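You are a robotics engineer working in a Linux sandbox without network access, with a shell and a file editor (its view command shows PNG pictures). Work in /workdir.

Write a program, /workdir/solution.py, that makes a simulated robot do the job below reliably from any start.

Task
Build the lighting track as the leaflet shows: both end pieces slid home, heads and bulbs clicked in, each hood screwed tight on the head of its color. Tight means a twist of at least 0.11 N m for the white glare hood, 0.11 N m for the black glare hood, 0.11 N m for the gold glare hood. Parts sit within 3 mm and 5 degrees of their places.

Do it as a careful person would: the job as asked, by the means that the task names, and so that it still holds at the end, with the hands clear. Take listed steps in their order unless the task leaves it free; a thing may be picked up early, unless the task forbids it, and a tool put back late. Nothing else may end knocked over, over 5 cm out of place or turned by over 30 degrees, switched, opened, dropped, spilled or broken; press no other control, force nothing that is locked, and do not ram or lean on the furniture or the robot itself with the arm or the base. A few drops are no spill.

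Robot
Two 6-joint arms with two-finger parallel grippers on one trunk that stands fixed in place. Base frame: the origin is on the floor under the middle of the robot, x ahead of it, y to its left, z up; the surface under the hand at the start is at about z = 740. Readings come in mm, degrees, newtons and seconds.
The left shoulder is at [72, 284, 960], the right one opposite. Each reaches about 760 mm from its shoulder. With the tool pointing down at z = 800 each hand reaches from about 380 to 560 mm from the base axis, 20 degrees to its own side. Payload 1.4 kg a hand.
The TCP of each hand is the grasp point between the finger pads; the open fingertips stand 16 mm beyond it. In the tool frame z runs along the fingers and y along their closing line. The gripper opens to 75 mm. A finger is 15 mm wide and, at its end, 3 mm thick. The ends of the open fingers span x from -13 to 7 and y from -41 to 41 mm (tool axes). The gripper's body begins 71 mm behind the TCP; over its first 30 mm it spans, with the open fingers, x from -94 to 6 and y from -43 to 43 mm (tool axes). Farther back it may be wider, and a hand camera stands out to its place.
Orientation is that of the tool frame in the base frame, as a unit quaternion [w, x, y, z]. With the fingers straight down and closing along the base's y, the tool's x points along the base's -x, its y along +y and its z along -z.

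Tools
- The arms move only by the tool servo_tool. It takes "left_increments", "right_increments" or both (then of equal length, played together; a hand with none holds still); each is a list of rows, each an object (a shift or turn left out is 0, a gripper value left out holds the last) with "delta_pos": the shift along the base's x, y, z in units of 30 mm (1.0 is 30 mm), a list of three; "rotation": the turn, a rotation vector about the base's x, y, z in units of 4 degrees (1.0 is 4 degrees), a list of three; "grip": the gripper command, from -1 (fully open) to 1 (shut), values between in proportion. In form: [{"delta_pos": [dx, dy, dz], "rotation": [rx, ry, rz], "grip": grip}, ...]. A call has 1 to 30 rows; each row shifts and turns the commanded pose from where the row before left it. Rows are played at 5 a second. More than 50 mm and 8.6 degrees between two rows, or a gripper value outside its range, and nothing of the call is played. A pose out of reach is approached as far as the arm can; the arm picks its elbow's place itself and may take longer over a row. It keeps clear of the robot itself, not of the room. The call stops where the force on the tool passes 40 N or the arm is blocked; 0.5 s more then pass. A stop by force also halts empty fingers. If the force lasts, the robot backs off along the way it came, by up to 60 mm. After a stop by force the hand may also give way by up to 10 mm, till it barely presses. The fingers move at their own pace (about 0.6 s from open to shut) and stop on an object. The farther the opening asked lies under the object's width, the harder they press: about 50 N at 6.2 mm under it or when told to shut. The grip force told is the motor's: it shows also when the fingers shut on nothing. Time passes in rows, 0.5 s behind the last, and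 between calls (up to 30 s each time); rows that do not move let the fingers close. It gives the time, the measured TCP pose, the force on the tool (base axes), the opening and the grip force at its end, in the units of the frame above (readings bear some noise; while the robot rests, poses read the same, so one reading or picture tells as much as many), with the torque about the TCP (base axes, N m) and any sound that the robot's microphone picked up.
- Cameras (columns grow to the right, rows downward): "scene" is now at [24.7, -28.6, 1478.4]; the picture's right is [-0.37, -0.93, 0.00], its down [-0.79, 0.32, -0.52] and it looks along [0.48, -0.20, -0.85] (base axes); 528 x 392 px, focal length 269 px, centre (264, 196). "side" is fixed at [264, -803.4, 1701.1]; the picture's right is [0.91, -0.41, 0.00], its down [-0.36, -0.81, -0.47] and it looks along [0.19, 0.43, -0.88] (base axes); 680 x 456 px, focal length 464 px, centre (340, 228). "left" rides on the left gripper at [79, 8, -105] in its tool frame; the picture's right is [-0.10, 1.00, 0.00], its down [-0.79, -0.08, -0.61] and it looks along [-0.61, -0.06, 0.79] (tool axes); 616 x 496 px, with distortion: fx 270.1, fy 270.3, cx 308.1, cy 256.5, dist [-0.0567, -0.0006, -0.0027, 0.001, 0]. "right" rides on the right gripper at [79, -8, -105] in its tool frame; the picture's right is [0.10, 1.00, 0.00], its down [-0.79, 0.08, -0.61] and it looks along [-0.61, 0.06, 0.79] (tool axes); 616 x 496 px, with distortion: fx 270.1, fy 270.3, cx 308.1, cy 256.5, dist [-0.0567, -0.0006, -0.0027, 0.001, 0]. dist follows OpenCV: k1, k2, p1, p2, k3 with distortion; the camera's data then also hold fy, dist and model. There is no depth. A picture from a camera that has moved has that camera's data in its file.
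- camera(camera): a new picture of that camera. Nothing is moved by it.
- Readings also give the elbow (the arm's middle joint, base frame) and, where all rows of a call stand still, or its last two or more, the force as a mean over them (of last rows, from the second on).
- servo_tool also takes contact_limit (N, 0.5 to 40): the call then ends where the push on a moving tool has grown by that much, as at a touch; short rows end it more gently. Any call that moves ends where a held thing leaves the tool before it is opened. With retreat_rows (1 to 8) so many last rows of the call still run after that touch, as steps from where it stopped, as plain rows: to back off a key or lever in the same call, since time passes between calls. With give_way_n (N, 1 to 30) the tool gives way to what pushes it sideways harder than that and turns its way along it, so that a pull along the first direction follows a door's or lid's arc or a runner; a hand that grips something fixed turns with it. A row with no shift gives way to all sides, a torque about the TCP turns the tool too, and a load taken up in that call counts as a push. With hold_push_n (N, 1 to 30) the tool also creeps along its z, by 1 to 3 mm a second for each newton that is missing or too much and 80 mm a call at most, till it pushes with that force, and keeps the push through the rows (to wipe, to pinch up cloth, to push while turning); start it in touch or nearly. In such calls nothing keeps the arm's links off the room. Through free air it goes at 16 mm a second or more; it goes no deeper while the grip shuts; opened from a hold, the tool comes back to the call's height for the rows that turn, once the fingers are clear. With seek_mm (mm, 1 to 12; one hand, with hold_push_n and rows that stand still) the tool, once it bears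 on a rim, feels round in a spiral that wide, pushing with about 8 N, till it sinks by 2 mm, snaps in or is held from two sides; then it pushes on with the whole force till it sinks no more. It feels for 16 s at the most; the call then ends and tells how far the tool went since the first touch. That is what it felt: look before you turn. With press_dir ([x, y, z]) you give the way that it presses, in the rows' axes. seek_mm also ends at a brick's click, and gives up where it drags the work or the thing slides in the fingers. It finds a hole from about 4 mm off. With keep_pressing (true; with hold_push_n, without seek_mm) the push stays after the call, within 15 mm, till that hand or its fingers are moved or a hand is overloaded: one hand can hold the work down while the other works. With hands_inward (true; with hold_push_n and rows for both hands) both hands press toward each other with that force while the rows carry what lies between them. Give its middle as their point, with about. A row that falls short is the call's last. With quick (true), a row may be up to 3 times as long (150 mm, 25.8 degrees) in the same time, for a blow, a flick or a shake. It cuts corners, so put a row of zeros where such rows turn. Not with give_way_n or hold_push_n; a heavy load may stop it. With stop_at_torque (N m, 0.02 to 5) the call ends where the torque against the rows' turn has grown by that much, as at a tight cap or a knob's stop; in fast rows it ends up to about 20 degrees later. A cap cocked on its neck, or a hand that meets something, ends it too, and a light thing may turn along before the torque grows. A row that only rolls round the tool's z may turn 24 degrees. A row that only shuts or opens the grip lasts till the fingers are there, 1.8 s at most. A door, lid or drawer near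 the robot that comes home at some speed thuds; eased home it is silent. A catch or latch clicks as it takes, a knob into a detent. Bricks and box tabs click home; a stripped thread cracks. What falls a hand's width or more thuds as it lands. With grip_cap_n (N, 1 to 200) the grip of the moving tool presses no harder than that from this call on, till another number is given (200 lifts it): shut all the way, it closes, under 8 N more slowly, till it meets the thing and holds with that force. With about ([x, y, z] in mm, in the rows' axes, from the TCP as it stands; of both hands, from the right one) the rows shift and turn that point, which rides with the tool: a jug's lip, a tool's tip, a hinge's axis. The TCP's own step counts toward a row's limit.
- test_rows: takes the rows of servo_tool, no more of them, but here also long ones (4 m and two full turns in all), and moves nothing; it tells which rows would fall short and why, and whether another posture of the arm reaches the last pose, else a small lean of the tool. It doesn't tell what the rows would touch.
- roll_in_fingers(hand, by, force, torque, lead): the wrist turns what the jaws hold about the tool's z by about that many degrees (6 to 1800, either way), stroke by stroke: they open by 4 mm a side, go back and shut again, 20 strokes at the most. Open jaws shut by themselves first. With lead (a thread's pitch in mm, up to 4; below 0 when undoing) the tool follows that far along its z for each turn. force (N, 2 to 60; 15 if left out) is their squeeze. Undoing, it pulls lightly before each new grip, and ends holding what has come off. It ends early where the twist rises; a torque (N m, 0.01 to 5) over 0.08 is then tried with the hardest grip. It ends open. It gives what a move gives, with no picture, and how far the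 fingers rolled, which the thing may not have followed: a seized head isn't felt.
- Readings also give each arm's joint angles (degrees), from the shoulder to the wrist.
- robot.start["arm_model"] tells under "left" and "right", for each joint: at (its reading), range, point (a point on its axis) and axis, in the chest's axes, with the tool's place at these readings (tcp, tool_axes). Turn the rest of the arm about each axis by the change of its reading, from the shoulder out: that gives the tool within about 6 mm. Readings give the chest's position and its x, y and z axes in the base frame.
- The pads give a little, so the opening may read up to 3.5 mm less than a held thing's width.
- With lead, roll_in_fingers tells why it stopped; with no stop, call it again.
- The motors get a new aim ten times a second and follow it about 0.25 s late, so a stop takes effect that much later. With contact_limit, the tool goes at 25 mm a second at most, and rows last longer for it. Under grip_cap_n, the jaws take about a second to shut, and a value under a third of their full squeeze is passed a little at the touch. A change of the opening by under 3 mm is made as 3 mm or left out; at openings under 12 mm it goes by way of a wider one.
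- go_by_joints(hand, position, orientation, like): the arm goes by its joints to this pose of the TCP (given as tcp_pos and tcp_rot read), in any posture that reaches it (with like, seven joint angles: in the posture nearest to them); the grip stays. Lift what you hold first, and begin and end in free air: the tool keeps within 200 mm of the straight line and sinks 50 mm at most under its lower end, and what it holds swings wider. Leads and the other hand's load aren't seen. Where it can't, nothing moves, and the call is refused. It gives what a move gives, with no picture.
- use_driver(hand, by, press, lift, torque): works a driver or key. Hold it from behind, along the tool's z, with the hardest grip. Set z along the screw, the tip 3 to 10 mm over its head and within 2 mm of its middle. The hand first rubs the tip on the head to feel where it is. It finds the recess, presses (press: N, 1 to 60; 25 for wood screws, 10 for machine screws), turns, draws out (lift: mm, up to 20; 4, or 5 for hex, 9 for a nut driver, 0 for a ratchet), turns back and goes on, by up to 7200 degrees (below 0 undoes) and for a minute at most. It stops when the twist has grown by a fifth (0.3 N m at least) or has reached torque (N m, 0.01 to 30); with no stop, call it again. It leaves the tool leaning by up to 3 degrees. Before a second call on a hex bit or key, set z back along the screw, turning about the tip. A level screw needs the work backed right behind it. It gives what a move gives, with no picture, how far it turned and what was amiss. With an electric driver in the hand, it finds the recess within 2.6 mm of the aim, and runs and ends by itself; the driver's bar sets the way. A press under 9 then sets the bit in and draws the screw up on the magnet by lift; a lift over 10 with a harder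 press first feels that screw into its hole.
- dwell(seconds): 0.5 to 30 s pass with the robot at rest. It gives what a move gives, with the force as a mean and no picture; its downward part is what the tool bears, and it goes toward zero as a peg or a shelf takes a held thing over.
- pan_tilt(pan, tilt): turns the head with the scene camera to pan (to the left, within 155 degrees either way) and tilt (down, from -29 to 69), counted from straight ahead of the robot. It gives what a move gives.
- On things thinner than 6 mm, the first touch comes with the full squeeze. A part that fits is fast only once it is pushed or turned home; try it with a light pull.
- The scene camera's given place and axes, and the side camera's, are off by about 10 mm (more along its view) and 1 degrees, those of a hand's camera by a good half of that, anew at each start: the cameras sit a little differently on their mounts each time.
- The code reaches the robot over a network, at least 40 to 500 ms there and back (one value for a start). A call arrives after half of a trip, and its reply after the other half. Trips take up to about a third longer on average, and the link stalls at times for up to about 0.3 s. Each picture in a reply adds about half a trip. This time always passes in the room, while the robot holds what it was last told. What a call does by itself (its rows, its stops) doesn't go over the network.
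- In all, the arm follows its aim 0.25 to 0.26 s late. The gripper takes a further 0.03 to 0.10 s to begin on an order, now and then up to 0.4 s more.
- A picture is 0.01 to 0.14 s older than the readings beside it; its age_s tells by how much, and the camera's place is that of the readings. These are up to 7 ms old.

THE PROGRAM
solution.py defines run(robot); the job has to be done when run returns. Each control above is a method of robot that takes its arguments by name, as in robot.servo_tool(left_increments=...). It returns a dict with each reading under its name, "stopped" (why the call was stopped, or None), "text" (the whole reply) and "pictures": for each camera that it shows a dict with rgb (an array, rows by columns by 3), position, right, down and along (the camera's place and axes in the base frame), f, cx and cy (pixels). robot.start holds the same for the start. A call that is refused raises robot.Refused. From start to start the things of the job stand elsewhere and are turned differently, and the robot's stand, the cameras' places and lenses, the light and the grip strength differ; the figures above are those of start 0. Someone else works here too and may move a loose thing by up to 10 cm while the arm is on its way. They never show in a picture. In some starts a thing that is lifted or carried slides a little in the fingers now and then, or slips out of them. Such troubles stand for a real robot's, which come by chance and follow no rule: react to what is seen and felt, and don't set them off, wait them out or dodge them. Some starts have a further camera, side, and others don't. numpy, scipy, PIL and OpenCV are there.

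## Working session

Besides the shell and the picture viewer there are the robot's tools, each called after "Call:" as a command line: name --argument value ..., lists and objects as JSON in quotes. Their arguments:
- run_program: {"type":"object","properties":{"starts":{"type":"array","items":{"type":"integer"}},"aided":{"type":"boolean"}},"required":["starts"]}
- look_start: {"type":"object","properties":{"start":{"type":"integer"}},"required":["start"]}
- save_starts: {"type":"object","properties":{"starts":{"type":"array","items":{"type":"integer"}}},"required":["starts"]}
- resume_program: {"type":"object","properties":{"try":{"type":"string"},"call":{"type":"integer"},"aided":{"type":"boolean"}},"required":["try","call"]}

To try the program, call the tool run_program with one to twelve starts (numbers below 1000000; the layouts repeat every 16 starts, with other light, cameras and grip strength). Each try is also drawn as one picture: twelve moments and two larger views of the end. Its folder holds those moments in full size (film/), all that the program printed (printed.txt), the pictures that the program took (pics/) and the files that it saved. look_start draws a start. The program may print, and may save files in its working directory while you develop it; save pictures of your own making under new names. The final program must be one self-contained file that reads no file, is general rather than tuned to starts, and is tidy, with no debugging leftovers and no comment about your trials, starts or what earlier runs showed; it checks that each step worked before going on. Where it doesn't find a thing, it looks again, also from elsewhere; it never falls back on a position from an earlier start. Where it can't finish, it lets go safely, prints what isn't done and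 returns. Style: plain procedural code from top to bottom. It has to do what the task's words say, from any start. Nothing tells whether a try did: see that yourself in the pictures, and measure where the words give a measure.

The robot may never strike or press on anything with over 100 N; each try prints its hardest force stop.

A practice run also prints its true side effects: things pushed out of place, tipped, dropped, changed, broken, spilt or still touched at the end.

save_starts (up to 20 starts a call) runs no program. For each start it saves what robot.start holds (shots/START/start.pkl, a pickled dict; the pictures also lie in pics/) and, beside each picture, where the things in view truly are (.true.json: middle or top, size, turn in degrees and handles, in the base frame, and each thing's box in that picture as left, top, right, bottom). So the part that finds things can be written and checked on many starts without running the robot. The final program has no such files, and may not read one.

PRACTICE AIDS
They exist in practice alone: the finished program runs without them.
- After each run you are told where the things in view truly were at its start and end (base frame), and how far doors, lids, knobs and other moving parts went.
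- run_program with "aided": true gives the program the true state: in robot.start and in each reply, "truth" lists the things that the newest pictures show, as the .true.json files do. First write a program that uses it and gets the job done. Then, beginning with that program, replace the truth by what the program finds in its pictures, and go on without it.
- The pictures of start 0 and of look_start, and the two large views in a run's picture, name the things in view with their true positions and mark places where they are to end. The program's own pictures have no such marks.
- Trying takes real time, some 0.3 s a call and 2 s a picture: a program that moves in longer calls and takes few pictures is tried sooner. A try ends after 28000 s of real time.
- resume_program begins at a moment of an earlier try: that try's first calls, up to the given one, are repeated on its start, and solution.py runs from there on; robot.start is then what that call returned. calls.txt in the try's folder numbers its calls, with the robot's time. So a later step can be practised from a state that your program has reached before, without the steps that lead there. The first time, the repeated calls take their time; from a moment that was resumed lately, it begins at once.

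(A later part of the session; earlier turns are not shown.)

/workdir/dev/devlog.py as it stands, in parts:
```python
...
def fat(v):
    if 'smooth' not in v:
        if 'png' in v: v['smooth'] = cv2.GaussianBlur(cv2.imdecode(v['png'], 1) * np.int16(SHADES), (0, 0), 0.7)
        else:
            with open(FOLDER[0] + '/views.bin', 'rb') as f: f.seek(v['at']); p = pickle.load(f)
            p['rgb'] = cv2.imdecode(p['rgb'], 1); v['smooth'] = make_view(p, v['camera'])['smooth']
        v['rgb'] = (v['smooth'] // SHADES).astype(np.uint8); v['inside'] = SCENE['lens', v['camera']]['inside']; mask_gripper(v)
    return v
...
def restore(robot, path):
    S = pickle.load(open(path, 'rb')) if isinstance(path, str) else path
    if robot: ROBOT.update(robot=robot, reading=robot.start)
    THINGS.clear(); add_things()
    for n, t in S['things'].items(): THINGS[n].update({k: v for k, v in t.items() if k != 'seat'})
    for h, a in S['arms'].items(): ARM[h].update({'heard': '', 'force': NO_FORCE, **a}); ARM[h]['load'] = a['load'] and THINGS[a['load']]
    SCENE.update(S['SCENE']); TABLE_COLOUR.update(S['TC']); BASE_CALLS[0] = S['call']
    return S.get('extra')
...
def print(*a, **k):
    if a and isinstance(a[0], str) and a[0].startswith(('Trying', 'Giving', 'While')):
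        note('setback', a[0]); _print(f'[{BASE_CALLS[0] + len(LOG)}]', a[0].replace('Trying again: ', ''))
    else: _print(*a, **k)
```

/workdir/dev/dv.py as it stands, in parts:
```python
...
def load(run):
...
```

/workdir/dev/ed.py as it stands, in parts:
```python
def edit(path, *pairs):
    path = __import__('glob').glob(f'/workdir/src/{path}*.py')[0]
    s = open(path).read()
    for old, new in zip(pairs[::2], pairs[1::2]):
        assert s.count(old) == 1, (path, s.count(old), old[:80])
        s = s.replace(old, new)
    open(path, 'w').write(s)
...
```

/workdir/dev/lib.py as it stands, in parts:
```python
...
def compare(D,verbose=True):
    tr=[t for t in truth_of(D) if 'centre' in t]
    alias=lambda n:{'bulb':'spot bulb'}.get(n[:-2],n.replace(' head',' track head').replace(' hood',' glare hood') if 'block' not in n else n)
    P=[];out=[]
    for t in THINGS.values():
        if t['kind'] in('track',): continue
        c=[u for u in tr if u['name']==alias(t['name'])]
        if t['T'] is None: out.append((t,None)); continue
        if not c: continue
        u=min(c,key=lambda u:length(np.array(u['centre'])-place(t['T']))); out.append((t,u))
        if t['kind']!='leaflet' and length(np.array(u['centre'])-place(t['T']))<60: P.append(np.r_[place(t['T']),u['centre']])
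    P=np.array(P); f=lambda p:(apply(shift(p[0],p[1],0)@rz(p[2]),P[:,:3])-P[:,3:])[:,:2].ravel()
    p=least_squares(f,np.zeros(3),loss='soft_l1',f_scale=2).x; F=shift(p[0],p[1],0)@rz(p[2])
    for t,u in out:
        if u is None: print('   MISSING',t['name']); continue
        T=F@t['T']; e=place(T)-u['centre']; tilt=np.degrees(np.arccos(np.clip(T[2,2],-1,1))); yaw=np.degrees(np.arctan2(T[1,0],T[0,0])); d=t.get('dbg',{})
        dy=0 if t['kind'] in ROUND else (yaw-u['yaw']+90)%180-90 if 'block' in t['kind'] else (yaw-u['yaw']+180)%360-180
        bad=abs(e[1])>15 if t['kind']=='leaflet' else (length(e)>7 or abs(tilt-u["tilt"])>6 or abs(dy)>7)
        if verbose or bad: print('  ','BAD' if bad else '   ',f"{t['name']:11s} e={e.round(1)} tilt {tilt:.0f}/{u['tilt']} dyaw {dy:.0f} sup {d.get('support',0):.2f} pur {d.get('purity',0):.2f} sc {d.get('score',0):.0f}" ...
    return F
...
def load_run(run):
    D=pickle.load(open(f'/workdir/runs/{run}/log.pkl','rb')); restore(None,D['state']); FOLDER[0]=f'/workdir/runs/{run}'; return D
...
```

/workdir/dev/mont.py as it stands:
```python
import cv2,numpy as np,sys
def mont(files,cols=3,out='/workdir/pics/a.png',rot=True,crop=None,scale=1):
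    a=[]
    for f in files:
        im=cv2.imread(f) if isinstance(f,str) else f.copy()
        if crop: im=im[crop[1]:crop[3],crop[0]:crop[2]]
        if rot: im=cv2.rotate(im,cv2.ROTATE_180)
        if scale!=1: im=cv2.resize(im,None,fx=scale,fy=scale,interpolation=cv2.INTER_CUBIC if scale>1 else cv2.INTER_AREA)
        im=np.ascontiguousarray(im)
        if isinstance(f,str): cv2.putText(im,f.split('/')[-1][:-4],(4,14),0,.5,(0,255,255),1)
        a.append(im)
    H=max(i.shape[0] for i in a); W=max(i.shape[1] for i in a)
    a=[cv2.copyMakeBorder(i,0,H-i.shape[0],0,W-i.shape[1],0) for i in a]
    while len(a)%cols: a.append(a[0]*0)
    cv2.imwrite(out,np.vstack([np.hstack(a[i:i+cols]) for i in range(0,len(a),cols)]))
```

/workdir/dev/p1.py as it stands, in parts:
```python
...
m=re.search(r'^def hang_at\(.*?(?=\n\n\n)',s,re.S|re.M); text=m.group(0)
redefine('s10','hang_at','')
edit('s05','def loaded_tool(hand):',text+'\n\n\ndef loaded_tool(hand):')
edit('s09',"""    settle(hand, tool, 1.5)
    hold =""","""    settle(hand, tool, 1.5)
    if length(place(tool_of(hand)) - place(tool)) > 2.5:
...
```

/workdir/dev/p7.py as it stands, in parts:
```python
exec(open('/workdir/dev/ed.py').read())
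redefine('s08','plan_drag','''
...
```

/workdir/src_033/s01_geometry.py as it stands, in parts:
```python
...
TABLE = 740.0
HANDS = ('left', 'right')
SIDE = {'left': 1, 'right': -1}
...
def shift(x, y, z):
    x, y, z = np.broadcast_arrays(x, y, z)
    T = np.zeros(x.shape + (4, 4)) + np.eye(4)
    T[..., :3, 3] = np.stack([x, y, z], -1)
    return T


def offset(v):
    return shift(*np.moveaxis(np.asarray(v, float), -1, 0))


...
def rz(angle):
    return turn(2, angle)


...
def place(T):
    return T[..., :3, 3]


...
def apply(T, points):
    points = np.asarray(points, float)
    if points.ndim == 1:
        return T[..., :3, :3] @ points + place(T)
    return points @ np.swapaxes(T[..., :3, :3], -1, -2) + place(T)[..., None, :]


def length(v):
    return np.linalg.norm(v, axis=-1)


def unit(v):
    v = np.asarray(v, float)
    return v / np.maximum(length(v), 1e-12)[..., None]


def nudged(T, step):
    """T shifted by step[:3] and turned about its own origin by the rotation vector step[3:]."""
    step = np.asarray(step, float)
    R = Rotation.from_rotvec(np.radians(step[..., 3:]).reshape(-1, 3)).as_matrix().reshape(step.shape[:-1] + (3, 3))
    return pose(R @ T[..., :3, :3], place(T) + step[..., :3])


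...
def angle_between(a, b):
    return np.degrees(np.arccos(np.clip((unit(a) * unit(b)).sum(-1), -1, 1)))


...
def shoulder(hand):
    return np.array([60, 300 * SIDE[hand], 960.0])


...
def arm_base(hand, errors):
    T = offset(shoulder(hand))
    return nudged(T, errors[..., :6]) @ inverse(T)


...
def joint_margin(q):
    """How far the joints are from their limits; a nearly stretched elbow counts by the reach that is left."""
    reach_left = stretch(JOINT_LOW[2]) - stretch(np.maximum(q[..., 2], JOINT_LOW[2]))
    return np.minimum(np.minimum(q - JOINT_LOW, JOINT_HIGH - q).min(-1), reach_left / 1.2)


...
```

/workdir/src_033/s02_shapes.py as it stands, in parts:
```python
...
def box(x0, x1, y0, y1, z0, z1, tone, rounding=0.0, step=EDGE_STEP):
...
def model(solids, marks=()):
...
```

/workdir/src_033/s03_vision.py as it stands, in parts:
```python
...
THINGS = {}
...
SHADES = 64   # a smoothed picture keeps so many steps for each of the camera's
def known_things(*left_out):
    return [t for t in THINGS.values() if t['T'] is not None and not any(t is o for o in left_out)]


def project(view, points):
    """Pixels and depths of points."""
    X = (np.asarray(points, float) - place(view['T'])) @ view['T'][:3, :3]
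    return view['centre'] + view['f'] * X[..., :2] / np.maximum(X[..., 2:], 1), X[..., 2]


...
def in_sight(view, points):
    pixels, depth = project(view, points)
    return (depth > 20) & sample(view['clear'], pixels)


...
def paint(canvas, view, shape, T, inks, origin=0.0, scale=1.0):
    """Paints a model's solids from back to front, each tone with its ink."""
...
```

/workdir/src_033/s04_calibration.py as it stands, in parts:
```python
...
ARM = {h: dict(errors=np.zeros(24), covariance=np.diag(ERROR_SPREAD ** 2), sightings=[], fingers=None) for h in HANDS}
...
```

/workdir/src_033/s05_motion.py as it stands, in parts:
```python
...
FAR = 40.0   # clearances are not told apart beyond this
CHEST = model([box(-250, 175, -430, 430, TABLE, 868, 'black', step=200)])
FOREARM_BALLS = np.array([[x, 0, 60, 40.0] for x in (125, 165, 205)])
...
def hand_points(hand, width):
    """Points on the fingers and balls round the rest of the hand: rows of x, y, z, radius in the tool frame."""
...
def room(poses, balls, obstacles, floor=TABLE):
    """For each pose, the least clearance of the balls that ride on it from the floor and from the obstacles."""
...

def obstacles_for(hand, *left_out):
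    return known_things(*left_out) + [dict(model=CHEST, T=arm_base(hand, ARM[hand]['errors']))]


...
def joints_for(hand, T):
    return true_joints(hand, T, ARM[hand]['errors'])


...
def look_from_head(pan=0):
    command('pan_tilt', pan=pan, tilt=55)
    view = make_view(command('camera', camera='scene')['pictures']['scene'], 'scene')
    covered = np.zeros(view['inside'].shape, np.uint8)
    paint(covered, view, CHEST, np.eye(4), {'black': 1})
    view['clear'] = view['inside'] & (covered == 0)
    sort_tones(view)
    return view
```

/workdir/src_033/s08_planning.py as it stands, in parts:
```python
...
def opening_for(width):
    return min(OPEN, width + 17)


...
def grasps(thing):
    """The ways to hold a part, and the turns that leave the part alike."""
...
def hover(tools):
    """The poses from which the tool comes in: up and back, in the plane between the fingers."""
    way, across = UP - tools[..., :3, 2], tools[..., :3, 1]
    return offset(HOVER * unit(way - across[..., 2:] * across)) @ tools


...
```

```bash
cd /workdir && export OMP_NUM_THREADS=1 && cat > dev/t87.py <<'E'
exec(open('/workdir/dev/lib.py').read())
out=[]
for f in sorted(glob.glob('/workdir/runs/03[23]_start*/ck_survey.pkl')):
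    restore(None,f); T=THINGS['track']['T']; x=T[0,3]; e=(x-411+25)%50-25; yaw=np.degrees(np.arctan2(T[1,0],T[0,0]))
    out.append([e,yaw]+[apply(arm_base(h,ARM[h]['errors']),[165,300*SIDE[h],830])[0]-165-e for h in HANDS])
print(np.array(out).T.round(1))
E
python dev/t87.py; cat > dev/t88.py <<'E'
exec(open('/workdir/dev/lib.py').read())
D=load_run('033_start60'); t=THINGS['power feed']; table=grasps(t); tools=t['T']@table['poses']; h='left'
for front in (166,160):
    C=[dict(model=model([box(-250,front,-428,428,792,862,'black',step=200)]),T=np.eye(4))]
    q=joints_for(h,tools); m=joint_margin(q); mh=joint_margin(joints_for(h,hover(tools))); lean=angle_between(tools[:,:3,2],[0,0,-1])
    sp=np.array([room(tools[i:i+1],hand_points(h,opening_for(table['widths'][i])),C,0)[0] for i in range(len(tools))]); sp2=room(tools,hand_points(h,53),known_things(t))
    ok=(m>2)&(lean<72)&(sp2>0); print(front,h,'reachable',ok.sum(),'with hover',(ok&(mh>2)).sum(),'clear of chest',(ok&(sp>0)).sum())
    for i in np.nonzero(ok)[0][np.argsort(-sp[ok])][:6]: print('  ',q[i].round(),m[i].round(),mh[i].round(),sp[i].round(1),lean[i].round(),table['costs'][i],table['widths'][i],tools[i,:3,2].round(2))
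E
python dev/t88.py; sed -n 1,176p src/s06_survey.py | grep -n -A12 "def table_margin\|def table_cells"
```

```text
[[ -9.1  -9.4  10.6  11.2 -14.3  -4.3 -19.7   6.  -23.6   1.   21.6  -4.    1.8   4.5  -0.2  16.6   6.3   0.8  -2.6  -4.2 -14.1  -5.   23.6]
 [ -0.5   0.2   0.3  -0.1   0.5  -0.2  -0.7  -0.4   0.2  -0.5   0.3   0.3   0.5   0.2   0.3  -0.2  -0.3  -0.2  -0.2   0.5   0.2  -0.7  -0.5]
 [ 11.2 -15.8 -10.8 -12.   15.1  -1.6  21.8  13.7   4.2   4.7  -2.   12.3  13.4  11.4   1.7   8.3 -10.8  -8.9  20.4  14.1  20.6  15.3   3.9]
 [ -0.3  12.6  11.7   4.2 -12.6  -0.9  10.8   1.    5.3   3.8  -3.    9.6   1.1 -11.8   3.5   0.7  11.2  10.2  -4.9 -12.7  18.6   0.1  -3. ]]
166 left reachable 1238 with hover 1176 clear of chest 6
   [ -3.  36. 136.  39. 105. -22.] 39.0 35.0 4.2 35.0 6.0 36 [-0.53  0.23 -0.82]
   [ -2.  36. 135.  40. 104. -21.] 40.0 34.0 2.0 35.0 11.0 36 [-0.53  0.23 -0.82]
   [  0.  30. 141.  33. 106. -18.] 34.0 39.0 1.6 31.0 11.0 36 [-0.42  0.28 -0.86]
   [ -3.  31. 139.  36. 103. -23.] 36.0 37.0 1.2 30.0 11.0 36 [-0.46  0.2  -0.87]
   [ -4.  31. 140.  35. 103. -24.] 35.0 38.0 1.1 30.0 6.0 36 [-0.46  0.2  -0.87]
   [ -6.  32. 137.  38. 100. -29.] 38.0 35.0 1.0 31.0 11.0 36 [-0.49  0.12 -0.86]
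160 left reachable 1238 with hover 1176 clear of chest 28
   [ -2.  36. 135.  40. 104. -21.] 40.0 34.0 8.0 35.0 11.0 36 [-0.53  0.23 -0.82]
   [  0.  30. 141.  33. 106. -18.] 34.0 39.0 7.2 31.0 11.0 36 [-0.42  0.28 -0.86]
   [ -6.  32. 137.  38. 100. -29.] 38.0 35.0 7.0 31.0 11.0 36 [-0.49  0.12 -0.86]
   [ -3.  36. 136.  39. 105. -22.] 39.0 35.0 5.9 35.0 6.0 36 [-0.53  0.23 -0.82]
   [ -3.  31. 139.  36. 103. -23.] 36.0 37.0 5.7 30.0 11.0 36 [-0.46  0.2  -0.87]
   [ -8.  28. 141.  35.  98. -31.] 34.0 38.0 4.7 26.0 11.0 36 [-0.43  0.08 -0.9 ]
36:def table_margin(points):
37-    """How far inside the table's outline points lie."""
38-    return -(points[..., :2] @ SCENE['table'][:, :2].T + SCENE['table'][:, 2]).max(-1) + 10
39-
40-
41-def over_table(view, z, margin):
42-    """The pixels that look at the level z at least the margin inside the table's outline."""
43-    h, w = view['clear'].shape
44-    pixels = np.dstack(np.meshgrid(np.arange(1.5, w, 4), np.arange(1.5, h, 4)))
45-    inside = table_margin(on_level(view, pixels, z)) > margin
46-    return cv2.resize(inside.astype(np.uint8), (w, h), interpolation=cv2.INTER_NEAREST) > 0
47-
48-
--
132:def table_cells():
133-    cells = np.stack(grid(np.arange(190, 850, 30.0), np.arange(-1000, 1000, 30.0), TABLE + 20), -1)
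134-    reach = np.minimum(*(length((cells - shoulder(hand))[:, :2]) for hand in HANDS))
135-    return cells[(table_margin(cells) > -30) & (reach < 780)]
136-
137-
138-def coverage(view, cells):
139-    return sight_quality(view['camera'], view['T'][None], cells)[0]
140-
141-
142-def look_further(cells, weights, seen):
143-    """Takes the view that best shows the weighted cells that are not yet well seen. Gives it in a list."""
144-    options = []
```

```bash
cd /workdir && export OMP_NUM_THREADS=1 && cat > dev/t86.py <<'E'
exec(open('/workdir/dev/lib.py').read())
xs=np.arange(120,210,1.0); ys=np.arange(-380,381,20.0); dz=np.arange(-8,9,2.)
for f in sorted(glob.glob('/workdir/runs/033_start*/log.pkl')):
    run=f.split('/')[-2]; D=load_run(run); acc=np.zeros((2,len(xs),len(dz))); cnt=acc*0+50
    for v in D['views'][:140]:
        if v['camera'] not in HANDS: continue
        X=np.array([[150,y,830] for y in np.arange(-420,421,60)],float); px,d=project(v,X)
        if ((d>30)&(px[:,0]>10)&(px[:,0]<606)&(px[:,1]>10)&(px[:,1]<490)).sum()<1: continue
        fat(v); g=np.log(v['smooth'].astype(np.float32).mean(2)/SHADES+8); gx=cv2.Sobel(g,-1,1,0); gy=cv2.Sobel(g,-1,0,1); clear=v['clear'].astype(np.float32)
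        def score(P,dirn):
            p,d=project(v,P); p2,_=project(v,P+dirn); t=unit(p2-p); p=p.astype(np.float32)
            s=lambda im: cv2.remap(im,p[...,0],p[...,1],cv2.INTER_LINEAR)
            w=(s(clear)>.99)&(d>30); return w*np.minimum(abs(s(gx)*t[...,1]-s(gy)*t[...,0]),.5),w
        XX,ZZ=np.meshgrid(xs,dz,indexing='ij')
        for y in ys:
          for k,z in enumerate((795,858)):
            e,w=score(np.dstack([XX,0*XX+y,ZZ+z]),[0,1,0]); acc[k]+=e; cnt[k]+=w
        for k in ('smooth','rgb','clear','inside'): v.pop(k,None)
    m=(acc/cnt).sum(0); i,j=np.unravel_index(m.argmax(),m.shape)
    print(run,'front',xs[i],dz[j],m.max().round(2),'track',THINGS['track']['T'][0,3].round(),'by arm base',[apply(arm_base(h,ARM[h]['errors']),[165,300*SIDE[h],830])[0].round() for h in HANDS])
E
time python dev/t86.py
```

```text
033_start60 front 160.0 6.0 0.27 track 407.0 by arm base [np.float64(173.0), np.float64(171.0)]
033_start61 front 168.0 2.0 0.74 track 463.0 by arm base [np.float64(180.0), np.float64(168.0)]
033_start62 front 168.0 0.0 0.75 track 416.0 by arm base [np.float64(181.0), np.float64(158.0)]
033_start63 front 167.0 2.0 0.52 track 461.0 by arm base [np.float64(167.0), np.float64(168.0)]
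033_start64 front 181.0 0.0 0.81 track 478.0 by arm base [np.float64(190.0), np.float64(182.0)]
033_start65 front 168.0 -2.0 0.76 track 517.0 by arm base [np.float64(161.0), np.float64(183.0)]
033_start66 front 163.0 0.0 0.81 track 462.0 by arm base [np.float64(157.0), np.float64(176.0)]
033_start68 front 160.0 0.0 0.64 track 408.0 by arm base [np.float64(183.0), np.float64(157.0)]
033_start69 front 160.0 0.0 0.63 track 407.0 by arm base [np.float64(175.0), np.float64(148.0)]
033_start71 front 150.0 0.0 0.67 track 447.0 by arm base [np.float64(172.0), np.float64(170.0)]
033_start72 front 155.0 -2.0 0.52 track 556.0 by arm base [np.float64(175.0), np.float64(160.0)]
033_start73 front 183.0 0.0 0.48 track 435.0 by arm base [np.float64(192.0), np.float64(186.0)]
real	0m15.602s
user	0m16.636s
sys	0m0.690s
```

```bash
cd /workdir && cat src/s03_vision.py; cat dev/ed.py
```

```text
# ---------------------------------------------------------------- pictures
# A thing is a dict with its name, kind, colour, model and pose T (None while it is not found).

THINGS = {}
TABLE_COLOUR = {}   # for each camera
TONES = ('white', 'black', 'gold', 'wood', 'table')
SHADES = 64   # a smoothed picture keeps so many steps for each of the camera's


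def known_things(*left_out):
    return [t for t in THINGS.values() if t['T'] is not None and not any(t is o for o in left_out)]


def project(view, points):
    """Pixels and depths of points."""
    X = (np.asarray(points, float) - place(view['T'])) @ view['T'][:3, :3]
    return view['centre'] + view['f'] * X[..., :2] / np.maximum(X[..., 2:], 1), X[..., 2]


def ray(view, pixels):
    xy = (np.asarray(pixels, float) - view['centre']) / view['f']
    return unit(np.concatenate([xy, np.ones(xy.shape[:-1] + (1,))], -1) @ view['T'][:3, :3].T)


def on_level(view, pixels, z):
    r = ray(view, pixels)
    return place(view['T']) + r * ((z - view['T'][2, 3]) / np.minimum(r[..., 2], -0.01))[..., None]


def sample(image, pixels):
    h, w = image.shape[:2]
    u = np.clip(np.round(pixels), 0, [w - 1, h - 1]).astype(int)
    return image[u[..., 1], u[..., 0]]


def in_sight(view, points):
    pixels, depth = project(view, points)
    return (depth > 20) & sample(view['clear'], pixels)


def ramp(x, low, high):
    return np.clip(2 * (x - low) / (high - low) - 1, -1, 1)


def sort_tones(view):
    """How well each pixel suits each tone, from -100 to 100; colours count against the table's."""
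    image = cv2.GaussianBlur(view['smooth'] / np.float32(SHADES), (0, 0), 0.57) + 3
    colour = np.log(np.dstack([image[..., 0] / image[..., 1], image[..., 1] / image[..., 2], image.mean(2)]))
    if view['camera'] not in TABLE_COLOUR:
        spots = np.stack(grid(np.arange(220, 800, 8), np.arange(-700, 700, 8), TABLE), -1)
        seen = sample(colour, project(view, spots[in_sight(view, spots)])[0])
        ruddy = seen[:, 0] - seen[:, 1]
        TABLE_COLOUR[view['camera']] = np.median(seen[ruddy > np.percentile(ruddy, 85) - 0.12], 0).astype(np.float32)
    red, yellow, light = np.moveaxis(colour - TABLE_COLOUR[view['camera']], -1, 0)
    plain = ramp(yellow, 0.2, 0.13)
    grey = np.minimum(ramp(red, -0.08, -0.16), plain)
    tones = [np.minimum(grey, ramp(light, -0.8, -0.3)),
             np.maximum(np.minimum(grey, ramp(light, 0, -0.4)), np.minimum(ramp(light, -0.9, -1.4), ramp(yellow, 0.5, 0.3))),
             ramp(yellow, 0.42, 0.62),
             np.minimum(ramp(yellow, 0.09, 0.16), ramp(yellow, 0.65, 0.5)),
             np.minimum(np.minimum(-grey, plain), ramp(light, -1.4, -0.9))]
    view['tones'] = {name: (100 * t).astype(np.int8) for name, t in zip(TONES, tones)}


def make_view(picture, camera):
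    """A picture without lens distortion, with the camera's pose as the robot gives it."""
    rgb, f = np.ascontiguousarray(picture['rgb']), picture['f']
    centre = np.array([picture['cx'], picture['cy']]) - 0.5
    inside = np.ones(rgb.shape[:2], np.uint8)
    if picture.get('dist') is not None:
        lens = np.array([[f, 0, centre[0]], [0, picture['fy'], centre[1]], [0, 0, 1]])
        centre = centre + [30, 25]
        straight = np.array([[f, 0, centre[0]], [0, f, centre[1]], [0, 0, 1]])
        maps = cv2.initUndistortRectifyMap(lens, np.array(picture['dist'], float), None, straight,
                                           (rgb.shape[1] + 60, rgb.shape[0] + 50), cv2.CV_32FC1)
        rgb = cv2.remap(rgb, *maps, cv2.INTER_CUBIC, borderMode=cv2.BORDER_REPLICATE)
        inside = cv2.remap(inside, *maps, cv2.INTER_NEAREST)
    inside = cv2.erode(inside, np.ones((7, 7), np.uint8), borderValue=0) > 0
    axes = Rotation.from_matrix(np.c_[picture['right'], picture['down'], picture['along']]).as_matrix()
    smooth = cv2.GaussianBlur(rgb * np.int16(SHADES), (0, 0), 0.7)
    return dict(camera=camera, smooth=smooth, f=f, centre=centre, inside=inside, clear=inside, T=pose(axes, picture['position']))


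def polygon(view, corners):
    """The picture of a convex body, cut off close to the camera; None if it lies behind."""
    pixels, depth = project(view, corners)
    depth = depth - 12
    if depth.min() > 0:
        return pixels
    if depth.max() <= 0:
        return None
    i, j = grid(np.nonzero(depth > 0)[0], np.nonzero(depth <= 0)[0])
    cuts = corners[i] + (corners[j] - corners[i]) * (depth[i] / (depth[i] - depth[j]))[:, None]
    return project(view, np.vstack([corners[depth > 0], cuts]))[0]


def paint(canvas, view, shape, T, inks, origin=0.0, scale=1.0):
    """Paints a model's solids from back to front, each tone with its ink."""
    eye = (place(view['T']) - place(T)) @ T[:3, :3]
    solids = sorted(shape['solids'], key=lambda s: -abs((s['hull'][0, 2] + s['hull'][-1, 2]) / 2 - eye[2]))
    patches = [(s['hull'], s['tone']) for s in solids]
    patches += [(m['edges'][:, :3], m['tone']) for m in shape['marks'] if m['facing'] * (eye[2] - m['edges'][0, 2]) > 0]
    for corners, tone in patches:
        pixels = polygon(view, apply(T, corners))
        if pixels is not None:
            points = np.round(((pixels - origin + 0.5) * scale - 0.5) * 16).astype(np.int32)
            cv2.fillConvexPoly(canvas, cv2.convexHull(points), inks[tone], cv2.LINE_8, 4)


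def mask_gripper(view):
    covered = np.zeros(view['inside'].shape, np.uint8)
    paint(covered, view, gripper_model(view['width']), view['tool'], {'black': 1})
    view['clear'] = view['inside'] & (cv2.dilate(covered, np.ones((7, 7), np.uint8)) == 0)


def evidence(view, others):
    """For each tone, how far each pixel speaks for a thing of that tone that is not one of the others, from -100 to 100."""
    explained = np.zeros(view['clear'].shape, bool)
    for tone in TONES[:4]:
        inks = {t: int(t in (tone, 'any') or (t, tone) == ('white', 'black')) for t in (*TONES, 'any')}
        covered = np.zeros(explained.shape, np.uint8)
        for other in others:
            if any(inks[s['tone']] for s in other['model']['solids']):
                paint(covered, view, other['model'], other['T'], inks)
        explained |= (cv2.dilate(covered, np.ones((5, 5), np.uint8)) > 0) & (view['tones'][tone] > -30)
    return {tone: np.where(explained, np.int8(-15), view['tones'][tone]) * view['clear'] for tone in TONES[:4]}


def resampled(tone_map, pixels):
    """A map of tones or evidence at the given pixels, from -1 to 1."""
    return cv2.remap(tone_map.astype(np.int16), pixels.astype(np.float32), None, cv2.INTER_LINEAR) * np.float32(0.01)


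def match(view, maps, shape, poses, reach, detail=45):
    """Swings each pose about the camera by up to reach pixels to suit the picture; gives them best first, with scores."""
    tones = sorted({s['tone'] for s in [*shape['solids'], *shape['marks']]} - {'any'})
    inks = {t: tuple(float(t == name) for name in tones) for t in (*tones, 'any')}
    size = np.array(view['clear'].shape[::-1])
    pixels = project(view, apply(poses, shape['hull']))[0].reshape(-1, 2)
    low, high = np.clip(pixels.min(0) - 1, -reach, size), np.clip(pixels.max(0) + 1, 0, size + reach)
    step = max(1, int(round((high - low).max() / detail)))
    slide, low = int(np.ceil(reach / step)), np.floor(low).astype(int)
    cells = np.maximum(np.ceil((high - low) / step).astype(int), 2)
    move = np.float32([[1, 0, slide * step - low[0]], [0, 1, slide * step - low[1]]])
    crops = [cv2.warpAffine(maps[t] * np.float32(0.01), move, tuple((cells + 2 * slide) * step), flags=cv2.INTER_NEAREST) for t in tones]
    field = np.dstack([cv2.resize(crop, tuple(cells + 2 * slide), interpolation=cv2.INTER_AREA) for crop in crops])
    found, scores = [], []
    for T in poses:
        canvas = np.zeros((2 * cells[1], 2 * cells[0], len(tones)), np.float32)
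        paint(canvas, view, shape, T, inks, low, 2 / step)
        table = cv2.matchTemplate(field, cv2.resize(canvas, tuple(cells), interpolation=cv2.INTER_AREA), cv2.TM_CCORR)
        _, score, _, where = cv2.minMaxLoc(table)
        middle = (low + high) / 2
        target = middle + (np.array(where) - slide) * step
        eye = offset(place(view['T']))
        swing = np.degrees(np.cross(ray(view, middle), ray(view, target)))
        found.append(nudged(eye, np.r_[0, 0, 0, swing]) @ inverse(eye) @ T)
        scores.append(score * step ** 2)
    order = np.argsort(scores)[::-1]
    return np.array(found)[order], np.array(scores)[order]


def edge_points(view, points, directions):
    """Pixels and picture normals of edge points; those seen end-on are left out."""
    pixels, depth = project(view, points)
    along = project(view, points + 0.5 * directions)[0] - pixels
    keep = length(along) * depth / view['f'] > 0.12
    return dict(X=points[keep], pixels=pixels[keep], depth=depth[keep], normal=unit(along[keep])[:, ::-1] * [1, -1])


def visible_edges(view, shape, T, others):
    eye = apply(inverse(T), place(view['T']))
    points, directions = outline(shape, eye)
    X = apply(T, points)
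    keep = np.nonzero(in_sight(view, X))[0]
    if len(keep):
        keep = keep[~hidden(shape, eye, points[keep])]
    for other in others:
        back = inverse(other['T'])
        sight = place(other['T']) - place(view['T'])
        aside = length(np.cross(sight, unit(place(T) - place(view['T']))))
        if len(keep) and aside < other['model']['radius'] + shape['radius']:
            keep = keep[~hidden(other['model'], apply(back, place(view['T'])), apply(back, X[keep]), 0.3)]
    return edge_points(view, X[keep], directions[keep] @ T[:3, :3].T)


def search_edges(view, edges, reach):
    """For each edge point, the way in pixels to the likeliest edge across it, and that edge's weight."""
    steps = np.arange(-np.ceil(reach) - 2, np.ceil(reach) + 2.1, 0.5)
    normal = edges['normal']
    profile = 0
    for aside in (-1.3, 0, 1.3):
        line = (edges['pixels'] + aside * normal[:, ::-1] * [-1, 1])[:, None] + steps[:, None] * normal[:, None]
        profile = profile + cv2.remap(view['smooth'], line.astype(np.float32), None, cv2.INTER_LINEAR,
                                      borderMode=cv2.BORDER_REPLICATE) / (3 * SHADES)
    slope = length(profile[:, 2:] - profile[:, :-2])
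    steps, middle = steps[2:-2], slope[:, 1:-1]
    strength = middle * np.clip(np.sqrt(90 / (profile[:, 2:-2].mean(2) + 10)), 0.8, 1.6)
    peak = (middle >= slope[:, :-2]) & (middle > slope[:, 2:]) & (strength > 3.5)
    score = peak * np.minimum(strength, 25) ** 0.7 * np.exp(-0.5 * (steps / (0.6 * reach)) ** 2)
    i, j = np.arange(len(score)), score.argmax(1)
    a, b, c = slope[i, j], slope[i, j + 1], slope[i, j + 2]
    weight = (score[i, j] > 0) * np.clip(strength[i, j] / 14, 0, 1) ** 2
    return np.where(weight > 0, steps[j] + 0.25 * (a - c) / np.minimum(a - 2 * b + c, -1e-6), 0), weight


def edge_equations(view, edges, reach, origin):
    """Normal equations for a nudge about origin that lays the edges on the picture's, and how many lie on it now."""
    if not len(edges['X']):
        return np.zeros((6, 6)), np.zeros(6), np.zeros(3)
    miss, weight = search_edges(view, edges, reach)
    off = abs(miss) / np.maximum(0.9, 0.8 * view['f'] / edges['depth'])
    hits = np.array([np.sqrt(weight) @ (off < 1), len(miss), np.sqrt(weight) @ np.exp(-3 * off ** 2)])
    weight = weight / (1 + (miss / (0.25 * reach + 0.1)) ** 2) ** 2 * np.minimum(1, view['f'] / edges['depth'])
    xy, normal = (edges['pixels'] - view['centre']) / view['f'], edges['normal']
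    pull = (np.c_[normal, -(normal * xy).sum(1)] * (view['f'] / edges['depth'])[:, None]) @ view['T'][:3, :3].T
    J = np.c_[pull, np.radians(np.cross(edges['X'] - origin, pull))]
    return J.T @ (J * weight[:, None]), J.T @ (weight * miss), hits


def fit_edges(view, shape, T, prior, stiffness, others, reaches=(6, 4, 3, 2, 2)):
    """Lays the model's edges on the picture, held towards the prior pose with the given 6x6 stiffness."""
    for reach in reaches:
        H, b, hits = edge_equations(view, visible_edges(view, shape, T, others), reach, place(T))
        T = nudged(T, np.linalg.solve(H + stiffness, b - stiffness @ between(prior, T)))
    return dict(T=T, info=H, support=hits[0] / max(hits[1], 1), closeness=hits[2] / max(hits[1], 1), count=hits[1])


def fit_jointly(views, shape, T, stiffness, others, reaches=(7, 5, 3, 2, 2)):
    """Like fit_edges for several views, each of which may see the thing a little off, as its camera's pose is."""
    slack, prior, local = spring(1.5, 1.5, 1.5, 0.4, 0.4, 0.4), T, [T] * len(views)
    for reach in reaches:
        terms = [edge_equations(v, visible_edges(v, shape, L, others), reach, place(L)) for v, L in zip(views, local)]
        H, b, hits = (np.array(column) for column in zip(*terms))
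        b = b[..., None] + H @ between(T, np.array(local))[..., None]
        give = np.linalg.inv(H + slack)
        info = (slack @ give @ H).sum(0)
        step = np.linalg.solve(info + stiffness, (slack @ give @ b).sum(0)[:, 0] - stiffness @ between(prior, T))
        local = nudged(T, (give @ (b + slack @ step[:, None]))[..., 0])
        T = nudged(T, step)
    return dict(T=T, info=info, local=local, support=hits[:, 0].sum() / max(hits[:, 1].sum(), 1), count=hits[:, 1].sum())


def spring(*spreads):
    """Stiffness for given spreads: three in mm, then three in degrees."""
    return np.diag(1 / np.square(spreads, dtype=float))


def agreement(view, maps, shape, T):
    """The summed evidence under the model's picture, and the number of pixels that tell."""
    inks = {t: i + 1 for i, t in enumerate(TONES[:4])}
    canvas = np.zeros(view['clear'].shape, np.uint8)
    paint(canvas, view, shape, T, {**inks, 'any': 0})
    values = np.concatenate([maps[t][canvas == inks[t]] for t in inks]) / 100
    return np.array([values.sum(), (abs(values) > 0.2).sum(), len(values)])
def edit(path, *pairs):
    path = __import__('glob').glob(f'/workdir/src/{path}*.py')[0]
    s = open(path).read()
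    for old, new in zip(pairs[::2], pairs[1::2]):
        assert s.count(old) == 1, (path, s.count(old), old[:80])
        s = s.replace(old, new)
    open(path, 'w').write(s)
def redefine(path, name, text):
    import re
    path = __import__('glob').glob(f'/workdir/src/{path}*.py')[0]
    s = open(path).read()
    m = re.search(r'^def ' + name + r'\(.*?(?=\n\n\n|\n*\Z)', s, re.S | re.M)
    assert m, name
    new = text.strip('\n')
    s = s[:m.start()] + new + s[m.end():] if new else s[:m.start()].rstrip('\n') + s[m.end():]
    open(path, 'w').write(s)
```

```bash
cd /workdir && export OMP_NUM_THREADS=1 && cat > dev/t89.py <<'E'
exec(open('/workdir/dev/lib.py').read())
rows=[]
for f in sorted(glob.glob('/workdir/runs/03[23]_start*/log.pkl')):
    run=f.split('/')[-2]; D=load_run(run); V={v['call']:v for v in D['views']}
    for n in D['notes']:
        if n[1]=='inspect' and 'hood' in n[2] and n[0] in V and n[3]>.55:
            v=V[n[0]]; T0=v['poses'][n[2]][0]
            if T0 is None: continue
            T=nudged(T0,n[5])
            if abs(T[2,2])<.95 or T[2,3]>790: continue
            tr=[t for t in v['truth'] or [] if t['name']==n[2].replace(' hood',' glare hood') and 'tilt' in t]
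            if not tr: continue
            fat(v); rows.append((run,n[0],n[2],tr[0]['tilt'],T,{k:v[k] for k in ('T','f','centre')},None))
            c=np.round(project(v,place(T))[0]).astype(int); lo=np.maximum(c-110,0); sl=(slice(lo[1],c[1]+110),slice(lo[0],c[0]+110))
            rows[-1][5].update(centre=v['centre']-lo,smooth=v['smooth'][sl].copy(),clear=v['clear'][sl].copy())
            for k in ('smooth','rgb','clear','inside','png'): v.pop(k,None)
pickle.dump(rows,open('/workdir/dev/hoods.pkl','wb')); print(len(rows))
E
time python dev/t89.py; cat > dev/t90.py <<'E'
exec(open('/workdir/dev/lib.py').read())
rows=pickle.load(open('/workdir/dev/hoods.pkl','rb'))
def lip(view,T):
    radii,bearings=np.arange(20.2,27.1,.4),np.arange(0,360,3.)
    spots=place(T)+[0,0,23]+radii[:,None,None]*apply(rz(bearings),[1,0,0])
    px=project(view,spots)[0]
    sharp=length(px[-1]-px[0]); 
    n=unit(np.roll(px[7],1,0)-np.roll(px[7],-1,0))[:,::-1]*[1,-1]; sharp=abs(((px[-1]-px[0])*n).sum(1))/6.8
    image=np.log(cv2.remap(view['smooth'],px.astype(np.float32),None,cv2.INTER_LINEAR)/SHADES+8)*(in_sight(view,spots).all(0)&(sharp>.6))[:,None]
    slopes=length(np.diff(image,axis=0).reshape(len(radii)-1,-1,6,3).mean(2)).sum(1)
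    return slopes,(in_sight(view,spots).all(0)&(sharp>.6)).mean()
out={}
for run,call,name,tilt,T,v,_ in rows:
    s,share=lip(v,T); e=place(v['T'])-place(T)-[0,0,23]; el=np.degrees(np.arcsin(e[2]/length(e)))
    a,b=s[3:7].sum(),s[10:14].sum(); out.setdefault((name,tilt>90),[]).append((round(el),round(share,2),round(np.log((a+.02)/(b+.02)),2),round(a+b,2)))
for k,L in sorted(out.items()):
    L=np.array(sorted(L)); print(k,len(L))
    for lo,hi in ((-20,8),(8,16),(16,28),(28,45),(45,90)):
        m=L[(L[:,0]>=lo)&(L[:,0]<hi)]
        if len(m): print('   el',lo,hi,len(m),'share',m[:,1].mean().round(2),'ratio',np.percentile(m[:,2],(0,10,50,90,100)))
E
python dev/t90.py
```

```text
154
('black hood', False) 42
   el -20 8 3 share 0.14 ratio [1.2  1.47 2.53 2.8  2.87]
   el 8 16 8 share 0.45 ratio [0.9  1.85 2.59 3.03 3.07]
   el 16 28 10 share 0.76 ratio [2.13 2.18 2.52 2.93 3.37]
   el 28 45 12 share 0.99 ratio [1.98 2.28 2.97 3.19 3.49]
   el 45 90 9 share 1.0 ratio [2.77 2.95 3.23 3.71 4.05]
('black hood', True) 24
   el -20 8 1 share 0.02 ratio [-0.06 -0.06 -0.06 -0.06 -0.06]
   el 8 16 1 share 0.38 ratio [-0.68 -0.68 -0.68 -0.68 -0.68]
   el 45 90 22 share 1.0 ratio [-1.57 -1.43 -1.16 -0.95 -0.89]
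('gold hood', False) 39
   el 8 16 1 share 0.67 ratio [3.49 3.49 3.49 3.49 3.49]
   el 16 28 6 share 0.78 ratio [2.92 2.96 3.39 3.47 3.53]
   el 28 45 4 share 1.0 ratio [3.17 3.18 3.27 3.45 3.5 ]
   el 45 90 28 share 1.0 ratio [2.56 2.87 3.38 3.58 3.67]
('white hood', False) 49
   el -20 8 2 share 0.11 ratio [0.85 0.91 1.15 1.38 1.44]
   el 8 16 8 share 0.52 ratio [2.42 2.5  2.91 3.22 3.36]
   el 16 28 15 share 0.81 ratio [2.76 2.9  3.07 3.43 3.57]
   el 28 45 10 share 1.0 ratio [2.09 2.73 3.17 3.49 3.59]
   el 45 90 14 share 1.0 ratio [3.62 3.69 4.12 4.75 4.87]
real	0m6.446s
user	0m5.798s
sys	0m0.888s
```

```bash
cd /workdir && export OMP_NUM_THREADS=1
cat > /tmp/e.py <<'E'
exec(open('/workdir/dev/ed.py').read())
edit('s05', "CHEST = model([box(-250, 175, -430, 430, TABLE, 868, 'black', step=200)])", "CHEST = model([box(-250, 160, -430, 430, 792, 863, 'black', step=200)])",
 "    return known_things(*left_out) + [dict(model=CHEST, T=arm_base(hand, ARM[hand]['errors']))]",
 "    drift = np.mean([apply(arm_base(h, ARM[h]['errors']), shoulder(h)) - shoulder(h) for h in HANDS], 0)\n    return known_things(*left_out) + [dict(model=CHEST, T=offset(drift * [1, 1, 0]))]",
 "def obstacles_for(hand, *left_out):", "def obstacles_but(*left_out):\n    \"\"\"The robot's chest and all known things but the given ones.\"\"\"",
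 "paint(covered, view, CHEST, np.eye(4), {'black': 1})", "paint(covered, view, CHEST, shift(15, 0, 5), {'black': 1})")
E
python /tmp/e.py; grep -n "obstacles_for" src/* | cut -c1-200; python dev/t82.py 029 032 033 | tail -30
```

```text
src/s05_motion.py:86:    return np.min([[room(*body, obstacles_for(hand, load)), room(*body, [], CRUISE)] for body in bodies], 0).T
src/s08_planning.py:184:    obstacles = {hand: obstacles_for(hand, thing, *ignored) for hand in HANDS}
src/s08_planning.py:226:    taking = grasp_costs(hand, thing, ends, obstacles_for(hand, *loose_parts()), table['costs'] < ASKEW) + table['costs']
src/s08_planning.py:249:        costs = stance_costs(hand, tools, 0, obstacles_for(hand, thing, *ignored), way) + cost
src/s08_planning.py:273:    costs = [grasp_costs(hand, part, part['T'][None], obstacles_for(hand, *loose_parts()) + earlier) for hand in HANDS]
src/s09_handling.py:94:        possible = stance_costs(hand, tool[None], leg['opening'], obstacles_for(hand, thing), need=-3)[0] < np.inf
src/s09_handling.py:180:    costs = stance_costs(hand, tools, opening_for(width_of(hand)), obstacles_for(hand, thing), way, need=-1)
src/s09_handling.py:214:    costs = stance_costs(hand, tools, opening_for(width_of(hand)), obstacles_for(hand, thing), need=-1)
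src/s10_fitting.py:101:    margin, spare = joint_margin(joints_for(hand, tools)), room(tools, hand_points(hand, OPEN), obstacles_for(hand, thing))
0.5 1.2 41 0.93 depth [16.8 18.5 21.1]
1.2 1.7 16 0.88 depth [17.6 18.4 22.8]
1.7 2.5 19 0.53 depth [17.4 23.1 26.1]
2.5 9 12 0.0 depth [24.1 25.1 26.8]
[[ 1.   2.  48.   0.  26.1]
 [ 1.   2.  48.   1.  25.4]
 [-3.  -1.  49.   1.  25. ]
 [-2.   0.  49.   0.  24.2]
 [-4.   2.  48.   1.  24.6]
 [-2.   1.  48.   1.  25.6]
 [-3.   1.  49.   1.  24.1]
 [-2.  -1.  48.   0.  25.9]
 [ 2.  -3.  48.   1.  25.1]
 [ 0.   1.  48.   0.  26.3]
 [ 2.   0.  48.   0.  27.3]
 [ 0.   1.  48.   1.  25.2]
 [-1.   1.  48.   1.  26.1]
 [-1.   0.  48.   1.  26.1]
 [ 1.   1.  48.   1.  24.5]
 [ 2.   2.  48.   1.  27.2]
 [ 1.   2.  48.   1.  24. ]
 [ 1.   3.  49.   1.  24.7]
 [ 2.   1.  48.   2.  24.3]
 [ 1.   4.  49.   1.  24. ]
 [ 3.   3.  49.   1.  26.1]
 [ 2.   2.  48.   0.  25.6]
 [ 0.   3.  49.   4.  24.9]
 [ 1.   2.  48.   1.  26.3]
 [ 1.   3.  49.   3.  26.9]
 [-2.   2.  48.   1.  26.7]]
```

```bash
cd /workdir && export OMP_NUM_THREADS=1 && cat dev/t82.py | head -30; python dev/t82.py 028 029 032 033 | head -24
```

```text
import pickle,sys,glob,numpy as np,collections
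np.set_printoptions(precision=1,suppress=True,linewidth=200)
C=collections.defaultdict(list); H=[]
for f in sorted(sum((glob.glob(f'/workdir/runs/{r}_start*/log.pkl') for r in sys.argv[1:]),[])):
    D=pickle.load(open(f,'rb')); cur=None
    for n in D['notes']:
        if n[1]=='ck' and n[2].endswith('lined'): cur=n[2][:-6]; kind=cur[-4:] if cur[:4]!='bulb' else 'bulb'; C[kind].append(0)
        if n[1] in('tap','land'):
            C[kind][-1]+=1
            if kind=='hood' and n[1]=='tap':
                tr={t['name']:t for t in D['log'][n[0]-2][2]['truth']}; col=cur[:-4]
                if col+' glare hood' in tr and col+' track head' in tr:
                    a=tr[col+' glare hood']; bs=[t for t in D['log'][n[0]-2][2]['truth'] if 'spot' in t['name']]; b=min(bs,key=lambda t:np.linalg.norm(np.subtract(t['centre'],a['centre'])))
                    H.append((*np.subtract(a['centre'],b['centre']),a['tilt'],n[2][2]))
for k,v in C.items(): print(k,np.bincount(v))
H=np.array([h for h in H if h[3]<30]); ok=H[:,4]<23.5; r=np.hypot(H[:,0],H[:,1])
for lo,hi in ((0,.5),(.5,1.2),(1.2,1.7),(1.7,2.5),(2.5,9)): s=(r>=lo)&(r<hi); print(lo,hi,s.sum(),ok[s].mean().round(2), 'depth',np.percentile(H[s,4],[10,50,90]))
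print(H[~ok])
feed [ 0 41  1  0  1]
dcap [ 0 35  4  1  1]
head [  0 109  11   2   1]
bulb [  0 121]
hood [  0 107  10   1   2   0   0   0  19]
0 0.5 26 1.0 depth [15.5 18.2 19.8]
0.5 1.2 58 0.95 depth [16.6 18.4 20.9]
1.2 1.7 22 0.91 depth [16.9 18.3 21.1]
1.7 2.5 25 0.52 depth [17.2 23.1 26. ]
2.5 9 12 0.0 depth [24.1 25.1 26.8]
[[ 1.   2.  48.   0.  24.9]
 [ 0.   2.  48.   0.  24. ]
 [-1.   2.  48.   1.  25.2]
 [ 1.   2.  48.   0.  26.1]
 [ 1.   2.  48.   1.  25.4]
 [-3.  -1.  49.   1.  25. ]
 [-2.   0.  49.   0.  24.2]
 [-4.   2.  48.   1.  24.6]
 [-2.   1.  48.   1.  25.6]
 [-3.   1.  49.   1.  24.1]
 [-2.  -1.  48.   0.  25.9]
 [ 2.  -3.  48.   1.  25.1]
 [ 0.   1.  48.   0.  26.3]
 [ 2.   0.  48.   0.  27.3]
```

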